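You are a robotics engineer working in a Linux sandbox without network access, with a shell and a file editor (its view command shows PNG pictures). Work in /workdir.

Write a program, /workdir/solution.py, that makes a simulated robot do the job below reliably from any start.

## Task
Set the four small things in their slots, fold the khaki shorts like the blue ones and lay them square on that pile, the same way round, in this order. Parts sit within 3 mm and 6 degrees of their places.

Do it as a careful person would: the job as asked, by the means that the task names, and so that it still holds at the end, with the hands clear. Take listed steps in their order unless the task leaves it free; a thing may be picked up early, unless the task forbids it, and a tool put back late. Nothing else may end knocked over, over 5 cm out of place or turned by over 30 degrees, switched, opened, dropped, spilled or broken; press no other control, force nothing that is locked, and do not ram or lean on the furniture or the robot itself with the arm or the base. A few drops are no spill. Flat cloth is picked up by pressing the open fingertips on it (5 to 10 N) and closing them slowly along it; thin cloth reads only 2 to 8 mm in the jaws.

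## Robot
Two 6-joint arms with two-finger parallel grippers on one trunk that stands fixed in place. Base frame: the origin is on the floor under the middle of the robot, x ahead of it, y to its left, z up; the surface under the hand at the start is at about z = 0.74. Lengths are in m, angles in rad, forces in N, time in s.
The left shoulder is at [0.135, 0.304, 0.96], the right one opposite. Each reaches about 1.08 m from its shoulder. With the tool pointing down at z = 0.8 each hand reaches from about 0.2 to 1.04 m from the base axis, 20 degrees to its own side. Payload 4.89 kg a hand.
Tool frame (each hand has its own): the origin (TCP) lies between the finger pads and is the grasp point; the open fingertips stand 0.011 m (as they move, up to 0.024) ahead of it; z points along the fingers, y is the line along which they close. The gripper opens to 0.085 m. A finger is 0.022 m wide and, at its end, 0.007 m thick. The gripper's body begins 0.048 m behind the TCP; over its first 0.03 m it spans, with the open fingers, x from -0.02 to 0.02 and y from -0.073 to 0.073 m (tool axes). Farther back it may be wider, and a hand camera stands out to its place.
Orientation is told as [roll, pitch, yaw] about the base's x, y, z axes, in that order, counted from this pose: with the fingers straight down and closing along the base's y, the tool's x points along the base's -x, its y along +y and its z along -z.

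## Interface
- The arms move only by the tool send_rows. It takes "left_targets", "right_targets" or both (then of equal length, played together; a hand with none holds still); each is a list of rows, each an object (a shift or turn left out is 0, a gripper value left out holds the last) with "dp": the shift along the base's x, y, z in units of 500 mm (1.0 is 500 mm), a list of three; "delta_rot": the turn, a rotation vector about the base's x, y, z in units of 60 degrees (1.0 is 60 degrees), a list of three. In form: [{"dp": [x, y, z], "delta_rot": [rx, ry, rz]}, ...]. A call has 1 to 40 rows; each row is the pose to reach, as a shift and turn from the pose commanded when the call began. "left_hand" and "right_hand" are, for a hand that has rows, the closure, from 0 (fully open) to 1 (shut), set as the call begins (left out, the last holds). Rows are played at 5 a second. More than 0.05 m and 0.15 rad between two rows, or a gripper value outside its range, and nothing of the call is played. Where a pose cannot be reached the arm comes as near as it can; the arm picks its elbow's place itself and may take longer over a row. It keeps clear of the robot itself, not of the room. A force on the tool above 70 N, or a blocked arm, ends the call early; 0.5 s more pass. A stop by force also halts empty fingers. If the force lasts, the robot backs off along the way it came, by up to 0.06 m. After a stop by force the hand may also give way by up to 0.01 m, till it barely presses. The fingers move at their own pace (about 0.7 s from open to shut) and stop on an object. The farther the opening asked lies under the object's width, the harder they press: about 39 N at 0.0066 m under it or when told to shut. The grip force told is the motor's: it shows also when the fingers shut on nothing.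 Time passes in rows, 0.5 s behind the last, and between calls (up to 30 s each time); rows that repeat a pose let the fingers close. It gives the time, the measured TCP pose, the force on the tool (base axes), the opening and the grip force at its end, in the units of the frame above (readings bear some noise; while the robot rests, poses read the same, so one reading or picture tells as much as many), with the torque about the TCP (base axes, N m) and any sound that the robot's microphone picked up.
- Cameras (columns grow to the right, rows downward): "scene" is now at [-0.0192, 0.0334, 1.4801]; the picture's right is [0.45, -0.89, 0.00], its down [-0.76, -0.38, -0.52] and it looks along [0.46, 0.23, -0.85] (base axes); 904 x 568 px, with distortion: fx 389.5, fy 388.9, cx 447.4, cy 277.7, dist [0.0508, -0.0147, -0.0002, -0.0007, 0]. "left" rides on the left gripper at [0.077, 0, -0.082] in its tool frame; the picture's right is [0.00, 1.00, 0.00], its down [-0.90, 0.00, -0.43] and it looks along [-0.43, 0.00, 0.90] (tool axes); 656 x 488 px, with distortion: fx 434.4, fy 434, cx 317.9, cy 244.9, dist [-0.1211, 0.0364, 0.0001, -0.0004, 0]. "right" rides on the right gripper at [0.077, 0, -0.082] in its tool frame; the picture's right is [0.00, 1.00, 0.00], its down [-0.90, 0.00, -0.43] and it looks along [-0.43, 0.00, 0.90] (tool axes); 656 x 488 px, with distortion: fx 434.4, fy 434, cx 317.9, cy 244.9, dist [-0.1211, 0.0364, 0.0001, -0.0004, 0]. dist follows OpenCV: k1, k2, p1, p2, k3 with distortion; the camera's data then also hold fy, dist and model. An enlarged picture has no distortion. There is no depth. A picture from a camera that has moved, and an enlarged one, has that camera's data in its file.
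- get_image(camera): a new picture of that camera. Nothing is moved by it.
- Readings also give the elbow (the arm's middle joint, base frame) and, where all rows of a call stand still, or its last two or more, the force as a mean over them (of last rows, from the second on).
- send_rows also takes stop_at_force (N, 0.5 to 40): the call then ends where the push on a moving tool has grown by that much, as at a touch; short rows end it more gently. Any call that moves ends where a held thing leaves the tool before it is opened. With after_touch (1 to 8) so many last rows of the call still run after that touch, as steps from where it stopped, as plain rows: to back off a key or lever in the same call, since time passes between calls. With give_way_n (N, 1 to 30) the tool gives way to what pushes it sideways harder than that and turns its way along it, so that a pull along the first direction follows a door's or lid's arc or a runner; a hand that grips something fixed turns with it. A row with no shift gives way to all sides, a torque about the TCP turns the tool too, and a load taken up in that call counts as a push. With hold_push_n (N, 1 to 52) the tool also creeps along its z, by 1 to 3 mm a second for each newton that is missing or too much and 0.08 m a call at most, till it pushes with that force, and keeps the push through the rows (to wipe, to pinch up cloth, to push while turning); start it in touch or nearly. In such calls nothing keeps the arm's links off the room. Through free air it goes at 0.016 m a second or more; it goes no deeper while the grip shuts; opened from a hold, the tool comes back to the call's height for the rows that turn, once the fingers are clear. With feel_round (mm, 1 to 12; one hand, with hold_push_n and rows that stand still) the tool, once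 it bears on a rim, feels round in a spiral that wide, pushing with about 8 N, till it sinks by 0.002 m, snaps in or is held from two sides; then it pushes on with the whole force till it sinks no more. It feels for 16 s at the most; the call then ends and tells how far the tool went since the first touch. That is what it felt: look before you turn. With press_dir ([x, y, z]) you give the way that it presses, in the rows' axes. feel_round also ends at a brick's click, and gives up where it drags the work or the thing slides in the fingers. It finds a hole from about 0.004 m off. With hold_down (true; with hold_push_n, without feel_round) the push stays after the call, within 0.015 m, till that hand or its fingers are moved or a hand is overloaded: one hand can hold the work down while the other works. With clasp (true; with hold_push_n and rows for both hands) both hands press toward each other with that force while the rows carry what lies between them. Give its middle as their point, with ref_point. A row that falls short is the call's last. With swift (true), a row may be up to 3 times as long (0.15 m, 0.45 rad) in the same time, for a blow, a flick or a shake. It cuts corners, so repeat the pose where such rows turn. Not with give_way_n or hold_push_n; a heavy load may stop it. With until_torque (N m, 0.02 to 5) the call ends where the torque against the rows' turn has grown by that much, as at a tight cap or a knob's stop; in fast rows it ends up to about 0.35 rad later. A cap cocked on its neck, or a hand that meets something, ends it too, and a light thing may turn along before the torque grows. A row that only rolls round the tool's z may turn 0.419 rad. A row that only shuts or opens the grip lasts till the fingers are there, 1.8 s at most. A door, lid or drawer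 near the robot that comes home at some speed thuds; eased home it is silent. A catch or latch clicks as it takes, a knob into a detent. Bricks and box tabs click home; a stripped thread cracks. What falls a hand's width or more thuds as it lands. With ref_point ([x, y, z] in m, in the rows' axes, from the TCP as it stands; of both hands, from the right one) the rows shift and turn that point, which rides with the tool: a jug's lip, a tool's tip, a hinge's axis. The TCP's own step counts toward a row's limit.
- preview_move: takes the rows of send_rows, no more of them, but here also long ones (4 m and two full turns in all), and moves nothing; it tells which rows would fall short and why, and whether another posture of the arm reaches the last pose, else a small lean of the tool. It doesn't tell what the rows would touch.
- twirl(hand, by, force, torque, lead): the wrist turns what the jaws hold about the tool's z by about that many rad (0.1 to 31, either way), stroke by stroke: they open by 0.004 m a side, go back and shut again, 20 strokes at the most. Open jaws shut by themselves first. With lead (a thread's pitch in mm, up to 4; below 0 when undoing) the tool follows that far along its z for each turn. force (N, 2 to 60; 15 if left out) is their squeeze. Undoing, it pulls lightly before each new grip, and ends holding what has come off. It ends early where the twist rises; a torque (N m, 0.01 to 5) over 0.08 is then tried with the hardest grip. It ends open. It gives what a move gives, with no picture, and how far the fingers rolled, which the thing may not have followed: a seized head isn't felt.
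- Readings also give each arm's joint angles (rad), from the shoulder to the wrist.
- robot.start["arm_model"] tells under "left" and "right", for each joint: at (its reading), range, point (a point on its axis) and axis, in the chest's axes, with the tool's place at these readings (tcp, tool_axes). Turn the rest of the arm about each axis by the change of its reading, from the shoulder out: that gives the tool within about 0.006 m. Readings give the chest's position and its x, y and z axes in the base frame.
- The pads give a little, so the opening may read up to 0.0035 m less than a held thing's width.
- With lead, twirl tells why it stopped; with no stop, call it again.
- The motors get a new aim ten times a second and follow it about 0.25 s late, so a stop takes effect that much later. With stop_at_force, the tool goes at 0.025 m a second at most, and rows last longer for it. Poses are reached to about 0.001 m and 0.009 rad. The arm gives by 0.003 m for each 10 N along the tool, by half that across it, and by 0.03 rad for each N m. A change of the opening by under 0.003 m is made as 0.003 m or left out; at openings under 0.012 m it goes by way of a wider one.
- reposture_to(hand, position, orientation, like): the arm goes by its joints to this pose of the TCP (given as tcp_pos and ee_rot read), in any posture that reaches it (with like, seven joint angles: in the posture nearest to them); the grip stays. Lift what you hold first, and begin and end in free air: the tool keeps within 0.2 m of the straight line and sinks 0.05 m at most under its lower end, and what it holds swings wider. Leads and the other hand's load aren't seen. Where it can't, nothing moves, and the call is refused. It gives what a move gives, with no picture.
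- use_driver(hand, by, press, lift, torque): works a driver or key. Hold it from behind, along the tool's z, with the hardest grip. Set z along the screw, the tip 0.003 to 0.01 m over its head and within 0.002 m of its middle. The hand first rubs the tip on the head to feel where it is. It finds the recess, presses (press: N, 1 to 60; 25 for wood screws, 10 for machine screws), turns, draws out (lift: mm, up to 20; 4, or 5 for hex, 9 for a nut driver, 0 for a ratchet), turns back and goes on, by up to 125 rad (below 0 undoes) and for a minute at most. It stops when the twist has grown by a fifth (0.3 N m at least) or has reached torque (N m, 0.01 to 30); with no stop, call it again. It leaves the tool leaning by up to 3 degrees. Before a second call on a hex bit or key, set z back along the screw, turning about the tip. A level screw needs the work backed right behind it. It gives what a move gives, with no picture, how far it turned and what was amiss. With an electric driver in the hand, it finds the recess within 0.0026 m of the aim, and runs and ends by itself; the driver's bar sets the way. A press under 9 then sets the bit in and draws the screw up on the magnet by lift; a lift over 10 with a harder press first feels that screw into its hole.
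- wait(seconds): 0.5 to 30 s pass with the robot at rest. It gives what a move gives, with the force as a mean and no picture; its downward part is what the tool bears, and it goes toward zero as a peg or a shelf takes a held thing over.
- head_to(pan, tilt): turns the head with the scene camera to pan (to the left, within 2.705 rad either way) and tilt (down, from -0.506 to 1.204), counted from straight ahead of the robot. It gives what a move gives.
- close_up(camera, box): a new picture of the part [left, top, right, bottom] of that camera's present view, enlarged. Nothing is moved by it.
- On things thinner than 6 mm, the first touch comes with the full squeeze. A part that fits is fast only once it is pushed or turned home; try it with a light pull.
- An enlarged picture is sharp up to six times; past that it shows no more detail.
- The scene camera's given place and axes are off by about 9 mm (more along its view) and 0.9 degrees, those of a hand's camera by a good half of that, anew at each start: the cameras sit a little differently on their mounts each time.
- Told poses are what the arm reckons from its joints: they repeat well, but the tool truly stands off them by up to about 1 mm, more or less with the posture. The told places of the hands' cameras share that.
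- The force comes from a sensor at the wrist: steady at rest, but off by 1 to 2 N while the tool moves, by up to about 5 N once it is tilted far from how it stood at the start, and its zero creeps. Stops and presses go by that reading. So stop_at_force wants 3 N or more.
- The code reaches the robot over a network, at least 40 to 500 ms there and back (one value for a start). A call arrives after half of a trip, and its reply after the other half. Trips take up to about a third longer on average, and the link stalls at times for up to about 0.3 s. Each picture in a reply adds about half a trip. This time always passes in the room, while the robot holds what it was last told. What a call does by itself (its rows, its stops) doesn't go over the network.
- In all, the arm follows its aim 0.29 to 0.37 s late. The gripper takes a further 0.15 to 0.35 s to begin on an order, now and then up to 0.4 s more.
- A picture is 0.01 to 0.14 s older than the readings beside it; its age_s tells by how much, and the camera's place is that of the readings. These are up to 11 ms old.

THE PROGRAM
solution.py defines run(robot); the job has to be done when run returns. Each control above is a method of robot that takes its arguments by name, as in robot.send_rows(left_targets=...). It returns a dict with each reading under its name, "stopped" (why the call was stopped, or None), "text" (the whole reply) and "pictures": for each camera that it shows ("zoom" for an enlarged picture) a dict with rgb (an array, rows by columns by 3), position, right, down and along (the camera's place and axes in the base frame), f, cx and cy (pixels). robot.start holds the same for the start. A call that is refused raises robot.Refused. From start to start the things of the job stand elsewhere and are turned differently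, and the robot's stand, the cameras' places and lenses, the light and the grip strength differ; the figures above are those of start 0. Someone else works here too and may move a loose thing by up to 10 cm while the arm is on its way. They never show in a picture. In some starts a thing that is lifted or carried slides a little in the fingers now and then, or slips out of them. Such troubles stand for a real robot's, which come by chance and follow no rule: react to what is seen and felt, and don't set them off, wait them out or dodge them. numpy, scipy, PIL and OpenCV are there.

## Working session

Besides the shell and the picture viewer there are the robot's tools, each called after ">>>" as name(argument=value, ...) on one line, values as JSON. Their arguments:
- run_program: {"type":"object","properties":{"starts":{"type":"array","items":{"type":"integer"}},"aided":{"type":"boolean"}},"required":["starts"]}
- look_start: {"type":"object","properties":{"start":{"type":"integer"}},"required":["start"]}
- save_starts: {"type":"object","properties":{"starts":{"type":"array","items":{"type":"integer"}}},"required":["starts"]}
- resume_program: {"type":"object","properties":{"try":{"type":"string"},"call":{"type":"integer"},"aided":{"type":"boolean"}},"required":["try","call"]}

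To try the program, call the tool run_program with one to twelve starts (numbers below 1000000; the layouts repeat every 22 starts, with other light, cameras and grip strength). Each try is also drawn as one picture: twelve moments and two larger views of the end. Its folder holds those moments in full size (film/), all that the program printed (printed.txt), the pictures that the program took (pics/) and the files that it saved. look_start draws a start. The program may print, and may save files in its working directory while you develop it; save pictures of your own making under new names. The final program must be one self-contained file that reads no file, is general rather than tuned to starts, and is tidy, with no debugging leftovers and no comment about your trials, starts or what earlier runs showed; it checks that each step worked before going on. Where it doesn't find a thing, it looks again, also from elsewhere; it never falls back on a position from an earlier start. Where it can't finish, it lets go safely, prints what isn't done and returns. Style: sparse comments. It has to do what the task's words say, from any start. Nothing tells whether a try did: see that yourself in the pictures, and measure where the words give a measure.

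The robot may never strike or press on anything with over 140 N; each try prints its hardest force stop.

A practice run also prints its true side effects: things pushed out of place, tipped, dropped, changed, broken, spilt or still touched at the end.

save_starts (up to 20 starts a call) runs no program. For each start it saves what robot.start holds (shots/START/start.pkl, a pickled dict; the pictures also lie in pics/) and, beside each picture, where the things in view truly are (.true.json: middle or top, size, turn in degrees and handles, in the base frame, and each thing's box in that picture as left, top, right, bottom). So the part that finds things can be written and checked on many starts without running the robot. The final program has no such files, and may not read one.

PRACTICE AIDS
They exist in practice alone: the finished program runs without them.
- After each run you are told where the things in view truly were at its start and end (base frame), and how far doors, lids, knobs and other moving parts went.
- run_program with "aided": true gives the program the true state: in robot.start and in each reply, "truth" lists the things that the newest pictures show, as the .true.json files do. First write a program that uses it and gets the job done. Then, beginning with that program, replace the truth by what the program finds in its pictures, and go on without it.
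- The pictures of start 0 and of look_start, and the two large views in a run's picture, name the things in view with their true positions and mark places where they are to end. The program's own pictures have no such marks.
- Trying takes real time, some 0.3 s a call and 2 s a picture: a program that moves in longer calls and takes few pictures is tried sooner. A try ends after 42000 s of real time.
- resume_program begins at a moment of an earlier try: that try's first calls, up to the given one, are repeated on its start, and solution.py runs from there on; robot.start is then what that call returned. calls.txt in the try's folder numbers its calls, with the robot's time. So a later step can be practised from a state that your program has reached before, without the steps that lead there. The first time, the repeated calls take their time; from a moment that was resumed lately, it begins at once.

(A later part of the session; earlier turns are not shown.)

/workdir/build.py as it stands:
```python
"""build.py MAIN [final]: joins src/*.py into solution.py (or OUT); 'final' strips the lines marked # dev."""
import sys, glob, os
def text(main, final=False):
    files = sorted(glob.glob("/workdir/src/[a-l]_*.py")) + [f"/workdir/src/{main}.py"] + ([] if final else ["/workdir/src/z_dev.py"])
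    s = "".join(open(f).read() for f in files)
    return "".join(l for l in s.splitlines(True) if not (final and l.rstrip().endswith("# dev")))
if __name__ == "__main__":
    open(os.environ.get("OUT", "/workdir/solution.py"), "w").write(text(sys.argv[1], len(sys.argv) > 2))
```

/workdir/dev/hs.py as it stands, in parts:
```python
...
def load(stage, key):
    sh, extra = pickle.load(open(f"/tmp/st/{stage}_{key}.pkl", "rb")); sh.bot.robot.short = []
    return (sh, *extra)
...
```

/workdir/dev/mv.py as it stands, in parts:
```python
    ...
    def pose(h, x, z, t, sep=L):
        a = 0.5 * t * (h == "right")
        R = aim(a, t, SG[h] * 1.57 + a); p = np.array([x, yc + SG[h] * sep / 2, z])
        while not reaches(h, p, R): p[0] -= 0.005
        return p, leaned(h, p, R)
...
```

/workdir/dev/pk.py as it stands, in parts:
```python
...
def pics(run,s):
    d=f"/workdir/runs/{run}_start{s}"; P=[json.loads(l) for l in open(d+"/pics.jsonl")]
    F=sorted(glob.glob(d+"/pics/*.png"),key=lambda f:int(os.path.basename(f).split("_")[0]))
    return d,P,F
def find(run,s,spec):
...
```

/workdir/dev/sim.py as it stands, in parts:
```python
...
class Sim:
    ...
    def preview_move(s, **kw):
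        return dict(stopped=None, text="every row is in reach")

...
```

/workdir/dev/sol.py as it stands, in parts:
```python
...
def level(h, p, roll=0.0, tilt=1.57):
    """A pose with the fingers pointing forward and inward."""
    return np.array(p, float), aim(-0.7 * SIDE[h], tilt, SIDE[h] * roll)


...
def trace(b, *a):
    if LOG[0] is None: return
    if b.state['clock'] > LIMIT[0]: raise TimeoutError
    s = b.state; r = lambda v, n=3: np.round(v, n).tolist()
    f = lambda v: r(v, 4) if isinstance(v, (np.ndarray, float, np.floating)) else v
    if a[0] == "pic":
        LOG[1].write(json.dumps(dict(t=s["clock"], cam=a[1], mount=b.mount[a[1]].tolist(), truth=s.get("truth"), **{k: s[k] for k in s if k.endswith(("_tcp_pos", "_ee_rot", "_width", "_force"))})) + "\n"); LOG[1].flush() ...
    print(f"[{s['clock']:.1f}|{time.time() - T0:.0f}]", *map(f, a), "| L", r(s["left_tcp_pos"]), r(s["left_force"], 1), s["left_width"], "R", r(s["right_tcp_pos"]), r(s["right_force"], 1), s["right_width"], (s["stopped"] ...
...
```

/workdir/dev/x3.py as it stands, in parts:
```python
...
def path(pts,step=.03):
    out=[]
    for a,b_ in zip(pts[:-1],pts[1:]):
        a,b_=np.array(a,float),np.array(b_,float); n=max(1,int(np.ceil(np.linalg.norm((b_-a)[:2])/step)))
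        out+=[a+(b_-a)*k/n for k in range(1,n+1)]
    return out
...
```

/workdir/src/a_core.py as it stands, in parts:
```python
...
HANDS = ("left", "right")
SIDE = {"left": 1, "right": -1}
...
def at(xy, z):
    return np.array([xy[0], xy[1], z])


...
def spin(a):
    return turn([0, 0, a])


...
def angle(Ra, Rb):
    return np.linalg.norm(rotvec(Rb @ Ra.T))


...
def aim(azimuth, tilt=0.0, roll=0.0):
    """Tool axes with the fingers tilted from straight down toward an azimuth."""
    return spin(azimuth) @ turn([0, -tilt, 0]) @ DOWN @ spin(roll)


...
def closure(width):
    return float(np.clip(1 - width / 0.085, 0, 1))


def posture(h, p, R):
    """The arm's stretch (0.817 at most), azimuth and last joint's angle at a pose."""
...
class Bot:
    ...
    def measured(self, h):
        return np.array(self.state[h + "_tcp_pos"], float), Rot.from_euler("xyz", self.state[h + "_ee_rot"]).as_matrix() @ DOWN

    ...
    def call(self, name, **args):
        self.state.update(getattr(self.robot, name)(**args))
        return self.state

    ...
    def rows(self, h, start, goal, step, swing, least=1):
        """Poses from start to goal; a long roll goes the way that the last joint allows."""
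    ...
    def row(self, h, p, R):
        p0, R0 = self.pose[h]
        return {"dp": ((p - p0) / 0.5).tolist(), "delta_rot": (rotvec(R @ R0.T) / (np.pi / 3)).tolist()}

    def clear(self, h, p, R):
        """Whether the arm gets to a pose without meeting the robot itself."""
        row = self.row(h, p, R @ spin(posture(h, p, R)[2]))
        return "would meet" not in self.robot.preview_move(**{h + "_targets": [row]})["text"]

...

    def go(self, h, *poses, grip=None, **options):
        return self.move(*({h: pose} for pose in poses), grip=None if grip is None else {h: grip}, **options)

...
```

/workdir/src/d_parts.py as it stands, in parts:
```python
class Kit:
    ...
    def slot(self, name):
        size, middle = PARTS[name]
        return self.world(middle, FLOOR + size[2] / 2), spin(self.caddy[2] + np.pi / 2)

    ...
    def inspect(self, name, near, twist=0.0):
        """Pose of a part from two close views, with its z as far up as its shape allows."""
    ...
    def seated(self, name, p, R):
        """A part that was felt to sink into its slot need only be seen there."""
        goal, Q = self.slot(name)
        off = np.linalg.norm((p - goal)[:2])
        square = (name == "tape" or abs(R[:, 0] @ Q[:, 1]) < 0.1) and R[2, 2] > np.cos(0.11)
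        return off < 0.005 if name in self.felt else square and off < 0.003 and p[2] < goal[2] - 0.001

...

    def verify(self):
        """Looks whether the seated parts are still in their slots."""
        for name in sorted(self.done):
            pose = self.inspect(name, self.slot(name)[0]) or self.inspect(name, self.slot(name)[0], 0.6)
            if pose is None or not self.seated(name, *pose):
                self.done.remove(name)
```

```bash
cd /workdir && python3 dev/lg.py 015 160,169 | cut -c1-2600; cat runs/016_start154/probe.txt | cut -c1-250 | grep -v "^0\." 
```

```text
== 160 layout 6
149 done 4; 153 found left [.462,.583] 0.039 [.462,.583]; 158 grabbed left w9.6/85.2; 163 STOPPED  stopped in row 18 (left hand): the held thing left the tool; the comma; 166 TROUBLE the cloth isn't in the fingers w0.5/85.2; 181 found left [.514,.244] 0.056 [.544,.184]; 191 pinch left w4.3/85.2; 204 tip right [.655,-.039,1.215] 1.175; 214 took right w4.3/4.1; 227 tip left [.626,0.088,1.005] 0.97; 229 ASTRAY left [.626,0.088,1.005] .050; 232 took left w0.0/2.9; 234 ASTRAY left [.527,.171,.943] .009; 239 tip left [.640,.084,1.005] 1.005; 248 took left w2.9/2.9; 252 spread .641 0.41 -.008 0.425; 269 laid ; 272 pile [.565,.941,-.106] 0.003 .069 False; 275 waistband [0.533,.679] [0.535,.309] 0.004 .125; 283 pinch left w3.1/60.7; 287 halved  w2.9/60.7; 294 doubled [0.519,.470] [.529,0.284] [0.534,.494] [0.535,.309]; 304 pinch right w84.7/5.3; 314 pinch left w6.7/5.3; 321 hanging .148 w5.5/5.3; 326 over site [.810,.455] -0.785; 330 legs  w4.8/4.8; 338 ASTRAY left [1.0168,.223,.834] .004; 338 ASTRAY right [.911,.118,.838] .009; 344 pack [.816,0.256,-.826] .007 [.010,-.018] .014 -.025 .069 True w85.2/85.2; 354 pinch left w5.5/85.2; 360 drawn [.461,1.0875] -.000 w4.3/85.2; 365 pack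 [.565,.923,-.154] .004 [.012,-.018] .011 -0.017 .069 False w85.2/85.2; 365 edges [-.003,.006,.007,-.008] [-.000,-.018,-.048]; 365 NEAT ; 386 verified 4
== 169 layout 15
146 done 4; 155 found right [.812,-.177] .037 [.812,-.177]; 163 grabbed right w85.2/7.5; 176 tip left [.645,-.057,1.225] 1.225; 184 took left w2.7/7.2; 197 tip right [.661,-.042,1.01] 0.97; 207 took right w2.7/2.7; 211 spread .632 0.385 0.017 0.445; 227 laid ; 229 pile [.938,0.936,-0.316] .003 0.069 True; 232 waistband [.730,.690] [.716,.307] .004 .124; 240 pinch left w3.3/60.3; 245 halved  w2.7/60.3; 251 doubled [.701,.474] [.713,.278] [.723,.498] [.716,.307]; 261 pinch right w84.9/9.9; 269 pinch left w6.9/9.6; 276 hanging 0.16 w5.7/8.7; 281 ASTRAY left [.905,-.140,1.28] 0.024; 281 ASTRAY right [0.934,-0.334,1.2482] .015; 281 over site [.685,-.054] 0.0; 286 ASTRAY left [.575,-.072,1.0] .025; 286 legs  w4.5/3.3; 291 ASTRAY right [.925,-.232,0.785] .019; 294 ASTRAY left [.995,-.072,.844] .006; 294 ASTRAY right [.996,-.239,.832] 0.002; 300 pack [.820,-.181,-.098] .008 [-.002,.014] 0.024 -.022 .066 False w85.2/85.2; 313 pinch right w85.2/3.6; 320 pinch left w7.5/3.6; 326 pack up .241 w6.9/3.6; 335 landed  w6.3/3.6; 351 drawn [.867,1.1004] -.007 w6.3/84.9; 358 pack [.987,.973,-.129] .014 [.014,.042] .035 -.049 .065 True w85.2/84.9; 358 edges [-.002,.040,.027,.086] [.048,.037,.186]; 358 TROUBLE the shorts don't lie neatly on the pile w85.2/84.9; 390 verified 3
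clock: 7.0
left_tcp_pos: [0.4612, 0.0937, 1.0029]
left_ee_rot: [-0.001, -1.131, -0.447]
left_force: [-0.3, 1.9, 0.8]
left_torque: [-0.02, 0.2, -0.22]
left_width: 0.0851
left_gripper_force: 0.1
left_joint angles: [0.4, 0.197, 0.0, 2.546, 3.875, 1.527, -0.021]
left_elbow: [0.134, 0.381, 1.3769]
right_
TIP 0.7 1.57 0.11 .xx .xx ..x ... ... 
TIP 0.7 1.57 0.07 .xx ..x ... ... ... 
TIP 0.7 1.3 0.11 ... ... ... ... ... 
TIP 0.7 1.3 0.07 ... ... ... ... ... 
TIP 1.0 1.57 0.11 .xx ... ... ... ... 
TIP 1.0 1.57 0.07 ..x ... ... ... ... 
TIP 1.0 1.3 0.11 ... ... ... ... ... 
TIP 1.0 1.3 0.07 ... ... ... ... ... 
TIP 1.3 1.57 0.11 ..x ..x ... ... ... 
TIP 1.3 1.57 0.07 ... ... ... ... ... 
TIP 1.3 1.3 0.11 ... ... ... ... ... 
TIP 1.3 1.3 0.07 ... ... ... ... ... 
LAY 0.25 1.28 ..MM. ..M.. ..... ..... ..... ..... 
LAY 0.25 1.15 MMMMM MMMMM ...MM ..... ..... ..... 
LAY 0 1.28 ..M.. ..... ..... ..... ..... ..... 
LAY 0 1.15 MMMMM ...M. ..... ..... ..... ..... 
LAY -0.2 1.28 ..... ..... ..... ..... ..... ..... 
LAY -0.2 1.15 ..... ..... ..... ..... ..... ..... 
```

```bash
cd /workdir && python3 dev/pk.py 015 4 400 'waistband:-1,doubled:-1,hanging:0,legs:0,pack:-1:0,drawn:0,edges:-1,pile:-1' 160,169
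```

```text
(no output)
```

View /workdir/pics/m.png

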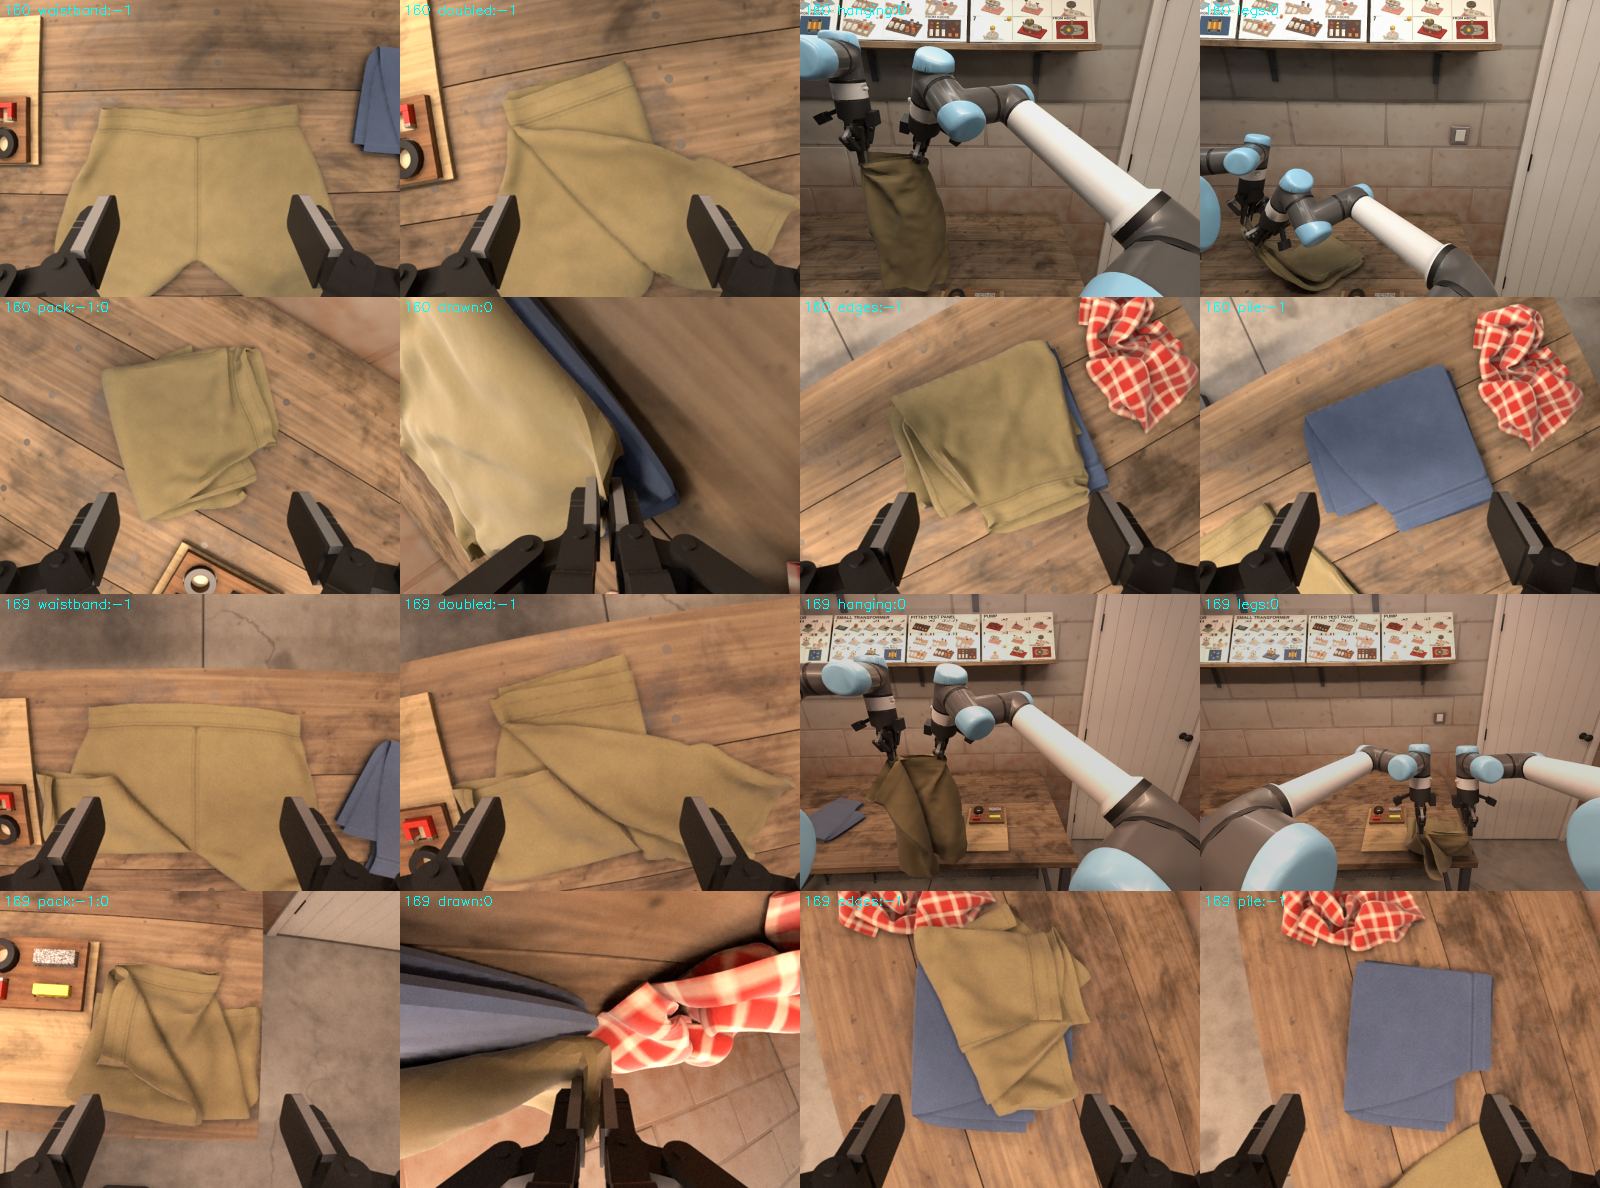

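```bash
cd /workdir && cat dev/tr.py | head -30; python3 - <<'E'
import json,numpy as np
for s in (160,169):
    P=[json.loads(l) for l in open(f"runs/015_start{s}/pics.jsonl")]
    pile=None
    for p in P:
        for t in p["truth"] or []:
            if "pile" in t["name"]: pile=t
    print({k:v for k,v in pile.items() if k not in("box",)})
    for p in P:
        for t in p["truth"] or []:
            if "khaki" in t["name"] and p["t"]>(340 if s==160 else 295): print(p["t"],p["cam"],{k:v for k,v in t.items() if k not in("box","name")})
E
```

```text
import sys,numpy as np
sys.path.insert(0,"/workdir/dev")
from pk import find
def kh(run,s,spec):
    f,p=find(run,s,spec)
    return next((o for o in (p and p["truth"]) or [] if "khaki" in o["name"]),None)
def half(run,s,n=0):
    a=kh(run,s,f"waistband:-1:{n}"); out=[]
    if not a: return
    W=np.array(a["own_corners"])[2:,:2]; l=W[:,1].argmax(); u=(W[1-l]-W[l]); L=np.linalg.norm(u); u/=L; B=np.c_[u,[-u[1],u[0]]]
    for spec in("halved:0","doubled:-1"):
        o=kh(run,s,f"{spec}:{n}")
        if o:
            Q=np.array(o["own_corners"])[2:]; r=lambda v:np.round(1000*v).astype(int).tolist()
            out.append(f"{spec[:4]} top-bottom {r((Q[l,:2]-Q[1-l,:2])@B)} z{1000*(Q[l,2]-.74):.0f} bottom moved {r((Q[1-l,:2]-W[1-l])@B)} neck {r((np.array(o['neck'][:2])-Q[1-l,:2])@B)} z{1000*(o['neck'][2]-.74):.0f}")
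    print(s,n,f"L{L:.3f}"," | ".join(out))
if __name__=="__main__":
    for s in sys.argv[2].split(","):
        for n in range(3): half(sys.argv[1],s,n)Traceback (most recent call last):
  File "<stdin>", line 8, in <module>
AttributeError: 'NoneType' object has no attribute 'items'
```

```bash
cd /workdir && cat dev/w3.py dev/w4.py dev/s7.py; ls /tmp/st | head -80 | tr '\n' ' '
```

```text
from hs import *
from xs import pack2
from sim import PILE, BOARD as BD
def f(job):
    layout,k,var=job; logto(f"tow{layout}_{k}"); V0=dict(sol.V); sol.V.update(var)
    sh=fresh(layout,k); s=sh.bot.robot; bx,by=s.board; yaw=-.85; y=by+.3
    x=min(bx+.12,.06+np.sqrt(1.04**2-(y+.42)**2)); K=np.array([x,y])+rot2(yaw)@[-.02,.26]
    pack2(s,K,yaw); sh.last=K+rot2(yaw)@[.136,-.15]
    patch,place,fault=sh.pack(yaw,TABLE+.004,TABLE+.014); sh.carry(patch,place)
    s.H["left"].p=np.array([0,2,1.]); r=txt(score(s)); print(layout,k,var,r,flush=True); sol.V.update(V0)
    return [top(s,f"{layout} {k} {list(var.values())} {r[:22]}",size=240,span=.55)]
if __name__=="__main__": par(f,[(L,k,v) for v in eval(sys.argv[2]) for k in eval(sys.argv[3]) for L in eval(sys.argv[1])],6)
from hs import *
from xs import pack2, ideal
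def f(job):
    layout,k,nopile=job; logto(f"tow{layout}_{k}")
    sh=fresh(layout,k); s=sh.bot.robot; b=sh.bot; bx,by=s.board; yaw=-.85; y=by+.3
    if nopile: s.B=s.B[:3]; s.c.boxes(s.B)
    x=min(bx+.12,.06+np.sqrt(1.04**2-(y+.42)**2)); K=np.array([x,y])+rot2(yaw)@[-.02,.26]
    pack2(s,K,yaw); sh.last=K+rot2(yaw)@[.136,-.15]
    patch,place,fault=sh.pack(yaw,TABLE+.004,TABLE+.014)
    rec=[]; st=s.step; plan=[]
    def step(*a,**k):
        st(*a,**k)
        if plan and s.H["left"].held and (not rec or np.linalg.norm(s.H["left"].p[:2]-rec[-1][0])>.02): d=score(s); rec.append((s.H["left"].p[:2].copy(),d["yaw"]+s.pile[2]+2.31,heading(s.H["left"].p[:2]-s.c.x[:,:2].mean(0)),np.linalg.norm(s.H["left"].p[:2]-s.c.x[:,:2].mean(0))))
    s.step=step; ot=sol.tow
    def tw(*a): plan[:]=ot(*a); return plan
    sol.tow=tw; sh.carry(patch,place); sol.tow=ot
    P,H=plan; out=[f"== {job} {txt(score(s))}"]
    for p,a,c,r in rec[::3]+rec[-1:]:
        i=np.linalg.norm(P-p,axis=1).argmin(); out.append(f"{p[0]:.2f},{p[1]:.2f} model {H[i]:.2f} shape {a:.2f} com {c:.2f} r {r:.2f}")
    print("\n".join(out),flush=True); return [top(s,"",size=100)]
if __name__=="__main__": par(f,[(15,1,0),(15,1,1),(15,3,0),(6,1,0)],6)
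"""half checkpoint -> band -> fold for sag variants. s7.py keys "[variants]" """
from hs import *
def f(job):
    key, var = job; tag = key + "".join(f"_{k}{v}" for k, v in var.items())
    logto(tag); sh,=load("laid",key); s=sh.bot.robot; ims=[]; t0=s.t
    V0 = dict(sol.V); sol.V.update(var); ot=sol.trace
    def tr(b,*a):
        ot(b,*a); P={h:s.H[h].p for h in HANDS}
        if a[0] in ("doubled","pack"):
            s.H["left"].p=np.array([0,2,1.]); ims.append(top(s,f"{tag} "+(txt(score(s))[:14] if a[0] in ("pack",) else ""),size=240,span=.6 if a[0] in("laid","doubled") else .5)); s.H["left"].p=P["left"]
        if a[0] in ("over site","pack up"): ims.append(side(s,f"{a[0]} {s.t-t0:.0f}",size=240,span=.7,az=-2.9))
        if a[0] in ("legs","landed"): ims.append(side(s,f"{a[0]} {s.t-t0:.0f}",size=240,span=.7,az=-.5,el=.8))
    sol.trace=tr
    try:
        sh.take_band(*sh.halve()); save(sh,"band",tag)
        yaw=sh.fold(); save(sh,"fold",tag,yaw)
        patch,place,fault=sh.pack(yaw,TABLE+.004,TABLE+.014)
        sh.carry(patch,place); r=f"{fault:.3f} {sh.neat(.02)} {txt(score(s))}"
    except Trouble as e: r=str(e)
    except Exception: r=traceback.format_exc()
    sol.trace=ot; sol.V.update(V0)
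    print(tag,r,round(s.t-t0),len(s.short),s.short[:1],flush=True)
    return (ims[:7]+[np.zeros((240,240,3),np.uint8)]*7)[:7]
if __name__=="__main__": par(f,[(k,v) for k in sys.argv[1].split(",") for v in eval(sys.argv[2])],7)
band_0_1.pkl band_0_1_7.pkl band_0_1_7_bite0.022.pkl band_0_1_7_sag0.15_site0.pkl band_0_1_7_sag0_site0.pkl band_0_1_7_site0_bite0.03.pkl band_12_2_5.pkl band_14_0.pkl band_14_0_12.pkl band_14_0_5_sag0.15_site0.pkl band_14_0_5_sag0_site0.pkl band_14_0_7.pkl band_17_3.pkl band_17_3_12.pkl band_17_3_12_bite0.022.pkl band_17_3_12_sag0.15_site0.pkl band_17_3_12_sag0_site0.pkl band_17_3_12_site0_bite0.03.pkl band_17_3_7.pkl band_5_2_14.pkl band_9_1.pkl band_9_1_12.pkl fold_0_1.pkl fold_0_1_7.pkl fold_0_1_7_bite0.022.pkl fold_0_1_7_sag0.15_site0.pkl fold_0_1_7_sag0_site0.pkl fold_0_1_7_site0_bite0.03.pkl fold_12_2_5.pkl fold_14_0.pkl fold_14_0_12.pkl fold_14_0_5_sag0.15_site0.pkl fold_14_0_5_sag0_site0.pkl fold_14_0_7.pkl fold_17_3.pkl fold_17_3_12.pkl fold_17_3_12_bite0.022.pkl fold_17_3_12_sag0.15_site0.pkl fold_17_3_12_sag0_site0.pkl fold_17_3_12_site0_bite0.03.pkl fold_17_3_7.pkl fold_5_2_14.pkl fold_9_1.pkl fold_9_1_12.pkl half_0_1.pkl half_0_1_7.pkl half_12_2_5.pkl half_14_0.pkl half_14_0_12.pkl half_14_0_7.pkl half_17_3.pkl half_17_3_12.pkl half_17_3_7.pkl half_5_2_14.pkl half_9_1.pkl half_9_1_12.pkl hems_0_1.pkl hems_12_2.pkl hems_14_0.pkl hems_17_3.pkl hems_4_1.pkl hems_5_2.pkl hems_9_1.pkl laid_0_1.pkl laid_0_1_12.pkl laid_0_1_14.pkl laid_0_1_5.pkl laid_0_1_7.pkl laid_12_2.pkl laid_12_2_12.pkl laid_12_2_14.pkl laid_12_2_5.pkl laid_12_2_7.pkl laid_14_0.pkl laid_14_0_12.pkl laid_14_0_14.pkl laid_14_0_5.pkl laid_14_0_7.pkl laid_17_3.pkl laid_17_3_12.pkl 
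```

```bash
cd /workdir && python3 - <<'E'
import json,numpy as np
for s in (160,169):
    P=[json.loads(l) for l in open(f"runs/015_start{s}/pics.jsonl")]
    seen={}
    for p in P:
        for t in p["truth"] or []:
            if "blue" in t["name"] or "stack" in t["name"]: seen[t["name"]]=t
    for t in seen.values(): print({k:v for k,v in t.items() if k not in("box",)})
    for p in P:
        for t in p["truth"] or []:
            if "khaki" in t["name"] and (340 if s==160 else 295)<p["t"]<368: print(p["t"],p["cam"],{k:v for k,v in t.items() if k not in("box","name","corners")})
E
python3 - <<'E'
import json,glob
for f in glob.glob("/workdir/start0/pics/*.json")+glob.glob("/workdir/shots/0/pics/*scene*.true.json"):
    if "true" in f:
        d=json.load(open(f)); d=d if isinstance(d,list) else d.get("things",d)
        for t in d:
            if any(w in t["name"] for w in("blue","khaki","pile")): print(f[-30:],t)
E
```

```text
344.4 left {'centre': [0.821, 0.284, 0.751], 'top_z': 0.779, 'own_corners': [[0.769, 0.133, 0.754], [0.81, 0.136, 0.746], [0.879, 0.131, 0.742], [0.876, 0.14, 0.76]], 'lies_open': 0.3, 'neck': [0.991, 0.255, 0.765]}
349.9 left {'centre': [0.821, 0.284, 0.75], 'top_z': 0.777, 'own_corners': [[0.769, 0.133, 0.754], [0.81, 0.136, 0.746], [0.879, 0.131, 0.742], [0.876, 0.14, 0.76]], 'lies_open': 0.3, 'neck': [0.991, 0.256, 0.765]}
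360.4 left {'centre': [0.548, 0.951, 0.783], 'top_z': 0.81, 'own_corners': [[0.599, 0.787, 0.787], [0.629, 0.817, 0.776], [0.689, 0.866, 0.774], [0.672, 0.874, 0.795]], 'lies_open': 0.3, 'neck': [0.703, 1.035, 0.795]}
365.3 left {'centre': [0.548, 0.95, 0.782], 'top_z': 0.81, 'own_corners': [[0.599, 0.786, 0.787], [0.629, 0.817, 0.776], [0.689, 0.866, 0.774], [0.672, 0.873, 0.794]], 'lies_open': 0.3, 'neck': [0.703, 1.035, 0.795]}
300.1 left {'centre': [0.805, -0.144, 0.755], 'top_z': 0.8, 'own_corners': [[0.89, -0.316, 0.755], [0.907, -0.193, 0.741], [0.79, -0.064, 0.8], [0.948, -0.244, 0.755]], 'lies_open': 0.3, 'neck': [0.943, -0.074, 0.769]}
310.2 right {'centre': [0.805, -0.144, 0.755], 'top_z': 0.8, 'own_corners': [[0.89, -0.316, 0.755], [0.907, -0.193, 0.741], [0.79, -0.064, 0.8], [0.948, -0.244, 0.755]], 'lies_open': 0.3, 'neck': [0.943, -0.074, 0.769]}
317.8 left {'centre': [0.796, -0.153, 0.754], 'top_z': 0.795, 'own_corners': [[0.885, -0.319, 0.756], [0.9, -0.2, 0.741], [0.778, -0.07, 0.795], [0.933, -0.26, 0.754]], 'lies_open': 0.29, 'neck': [0.934, -0.088, 0.77]}
326.1 scene {'centre': [0.858, -0.152, 0.974], 'top_z': 1.094, 'own_corners': [[0.903, -0.323, 0.888], [0.839, -0.14, 0.801], [0.909, -0.22, 0.911], [0.903, -0.244, 0.858]], 'lies_open': 0.12, 'neck': [0.908, -0.074, 0.86]}
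335.1 scene {'centre': [0.892, 0.412, 0.753], 'top_z': 0.795, 'own_corners': [[0.801, 0.229, 0.759], [1.004, 0.315, 0.742], [0.901, 0.297, 0.773], [0.925, 0.247, 0.752]], 'lies_open': 0.32, 'neck': [1.044, 0.372, 0.764]}
350.9 left {'centre': [0.977, 1.014, 0.782], 'top_z': 0.824, 'own_corners': [[1.042, 0.805, 0.769], [1.138, 1.005, 0.761], [1.048, 0.936, 0.8], [1.11, 0.924, 0.779]], 'lies_open': 0.3, 'neck': [1.107, 1.097, 0.776]}
357.9 left {'centre': [0.977, 1.015, 0.78], 'top_z': 0.812, 'own_corners': [[1.042, 0.805, 0.768], [1.137, 1.005, 0.76], [1.05, 0.935, 0.798], [1.111, 0.924, 0.778]], 'lies_open': 0.31, 'neck': [1.106, 1.097, 0.774]}
ots/0/pics/000_scene.true.json {'name': 'khaki work shorts', 'centre': [0.359, 0.504, 0.775], 'corners': [[0.236, 0.557, 0.75], [0.314, 0.397, 0.75], [0.483, 0.53, 0.758], [0.405, 0.635, 0.752]], 'top_z': 0.868, 'own_corners': [[0.407, 0.49, 0.741], [0.4, 0.611, 0.741], [0.291, 0.62, 0.744], [0.267, 0.472, 0.743]], 'lies_open': 0.17, 'neck': [0.338, 0.576, 0.741], 'box': [320, 190, 385, 263]}
```

```bash
cd /workdir && python3 - <<'E'
import sys; sys.path.insert(0,"dev")
import cv2,numpy as np
from pk import find
ims=[]
for spec,box in (("hanging:0",(120,200,420,568)),("over_site:0",None),("legs:0",(60,340,420,568)),("pack:-1:0",(140,40,500,400)),("edges:-1",(110,40,530,420))):
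    f,p=find("015","160",spec); im=cv2.imread(f)
    if box: im=im[box[1]:box[3],box[0]:box[2]]
    im=np.uint8(np.clip(im*(190/np.percentile(im,90)),0,255))
    ims.append(cv2.resize(im,(int(im.shape[1]*520/im.shape[0]),520),interpolation=cv2.INTER_CUBIC))
a=np.hstack([ims[0],ims[3],ims[4]]); b=np.hstack([ims[1],ims[2]]); W=max(a.shape[1],b.shape[1])
cv2.imwrite("pics/m.png",np.vstack([np.pad(x,((0,0),(0,W-x.shape[1]),(0,0))) for x in (a,b)]))
E
```

```text
(no output)
```

View /workdir/pics/m.png

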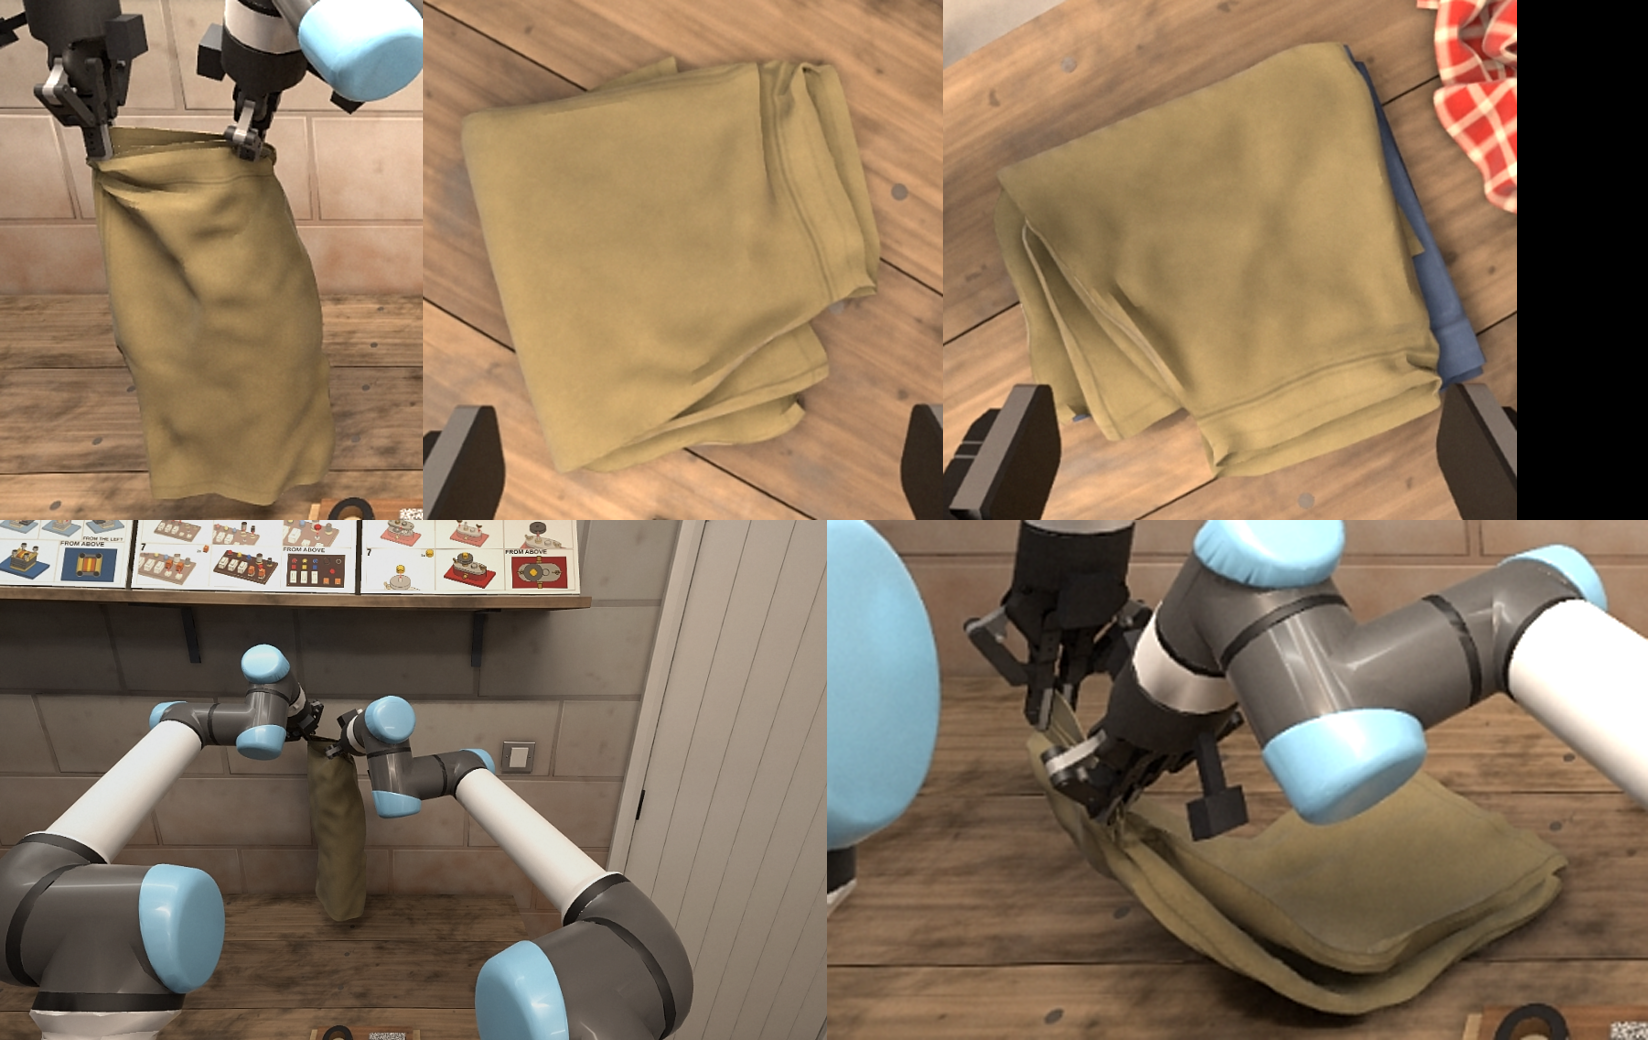

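```bash
cd /workdir
python3 - <<'E'
import re
p="src/a_core.py"; s=open(p).read()
old=s[s.index("    def clear(self, h, p, R):"):s.index("    def go(self, h, *poses")]
new='''    def preview(self, h, *poses):
        return self.robot.preview_move(**{h + "_targets": [self.row(h, *pose) for pose in poses]})["text"]

    def clear(self, h, p, R):
        """Whether the arm gets to a pose without meeting the robot itself."""
        return "would meet" not in self.preview(h, (p, R @ spin(posture(h, p, R)[2])))

    def play(self, paths, grip=None, **options):
        """Sends the rows. A row that falls short ends a call; if it was nearly reached, the rest is sent anew."""
        stopped = None
        while all(paths.values()) and not stopped:
            count = min(next((i for i, (_, R) in enumerate(path[:40]) if angle(self.pose[h][1], R) > 2.8), 40) for h, path in paths.items())
            args = {h + "_hand": closure(width) for h, width in (grip or {}).items()}
            for h, path in paths.items():
                args[h + "_targets"] = [self.row(h, *pose) for pose in path[:count]]
                if any(np.linalg.norm(p - q) > 0.049 or angle(Q, R) > 0.147 for (q, Q), (p, R) in zip([self.pose[h]] + path, path[:count])):
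                    args["swift"] = True
            stopped = self.call("send_rows", **args, **options)["stopped"]
            got = {h: self.measured(h) for h in paths}
            misses = np.max([[max(np.linalg.norm(p - got[h][0]), 0.1 * angle(R, got[h][1])) for p, R in path[:count]] for h, path in paths.items()], 0)
            arrived = misses[-1] < 0.008 and not stopped and "hold_push_n" not in options
            self.pose.update({h: path[count - 1] for h, path in paths.items()} if arrived else got)
            if not (arrived or stopped or options):
                count, stopped = 1 + misses.argmin(), "out of reach" if misses.min() > 0.04 else None
                trace(self, "ASTRAY", count, len(misses), misses.min(), self.state["text"][self.state["text"].find("short") - 30:][:200].replace("\\n", " "))  # dev
            elif "short" in self.state["text"].replace("shorts", ""): trace(self, "SHORT", self.state["text"][self.state["text"].find("short") - 30:][:200].replace("\\n", " "))  # dev
            if stopped and "stop_at_force" not in options: trace(self, "STOPPED", stopped)  # dev
            paths, grip = {h: path[count:] for h, path in paths.items()}, None
        return stopped

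'''
s=s.replace(old,new); open(p,"w").write(s)

p="src/d_parts.py"; s=open(p).read()
old=s[s.index("    def verify(self):"):]
new='''    def verify(self):
        """Looks whether the seated parts are still in their slots; the caddy may have been nudged."""
        poses = {name: self.inspect(name, self.slot(name)[0]) or self.inspect(name, self.slot(name)[0], 0.6) for name in sorted(self.done)}
        shifts = [pose[0] - self.slot(name)[0] for name, pose in poses.items() if pose]
        if len(shifts) > 2:
            self.caddy = self.caddy + at(np.median(shifts, 0), 0)
        self.done = {name for name, pose in poses.items() if pose and self.seated(name, *pose)}
'''
s=s.replace(old,new).replace("return off < 0.005 if name in self.felt","return off < 0.006 if name in self.felt"); open(p,"w").write(s)
E
python3 - <<'E'
import sys; sys.path.insert(0,"/workdir/dev")
import os; os.chdir("/workdir/dev")
from hs import *
for x in (.62,.67,.72):
    for z in (1.64,1.6):
        T=np.array([x,0,z]); print(x,z,[round(posture(h,*level(h,T,1.57))[0],3) for h in HANDS], round(posture("left",*level("left",T+[0,-.05,-.42],0,.9))[0],3),round(posture("left",*level("left",T+[.08,-.08,-.7],0,1.4))[0],3))
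for x in (.58,.66,.7): print(x,[round(posture(h,np.array([x,.31*SIDE[h],1.55]),aim(0,.9,1.57*SIDE[h]))[0],3) for h in HANDS])
E
```

```text
0.62 1.64 [np.float64(0.727), np.float64(0.727)] 0.569 0.546
0.62 1.6 [np.float64(0.696), np.float64(0.696)] 0.547 0.553
0.67 1.64 [np.float64(0.754), np.float64(0.754)] 0.602 0.587
0.67 1.6 [np.float64(0.724), np.float64(0.724)] 0.581 0.594
0.72 1.64 [np.float64(0.783), np.float64(0.783)] 0.637 0.629
0.72 1.6 [np.float64(0.754), np.float64(0.754)] 0.617 0.635
0.58 [np.float64(0.711), np.float64(0.711)]
0.66 [np.float64(0.745), np.float64(0.745)]
0.7 [np.float64(0.764), np.float64(0.764)]
```

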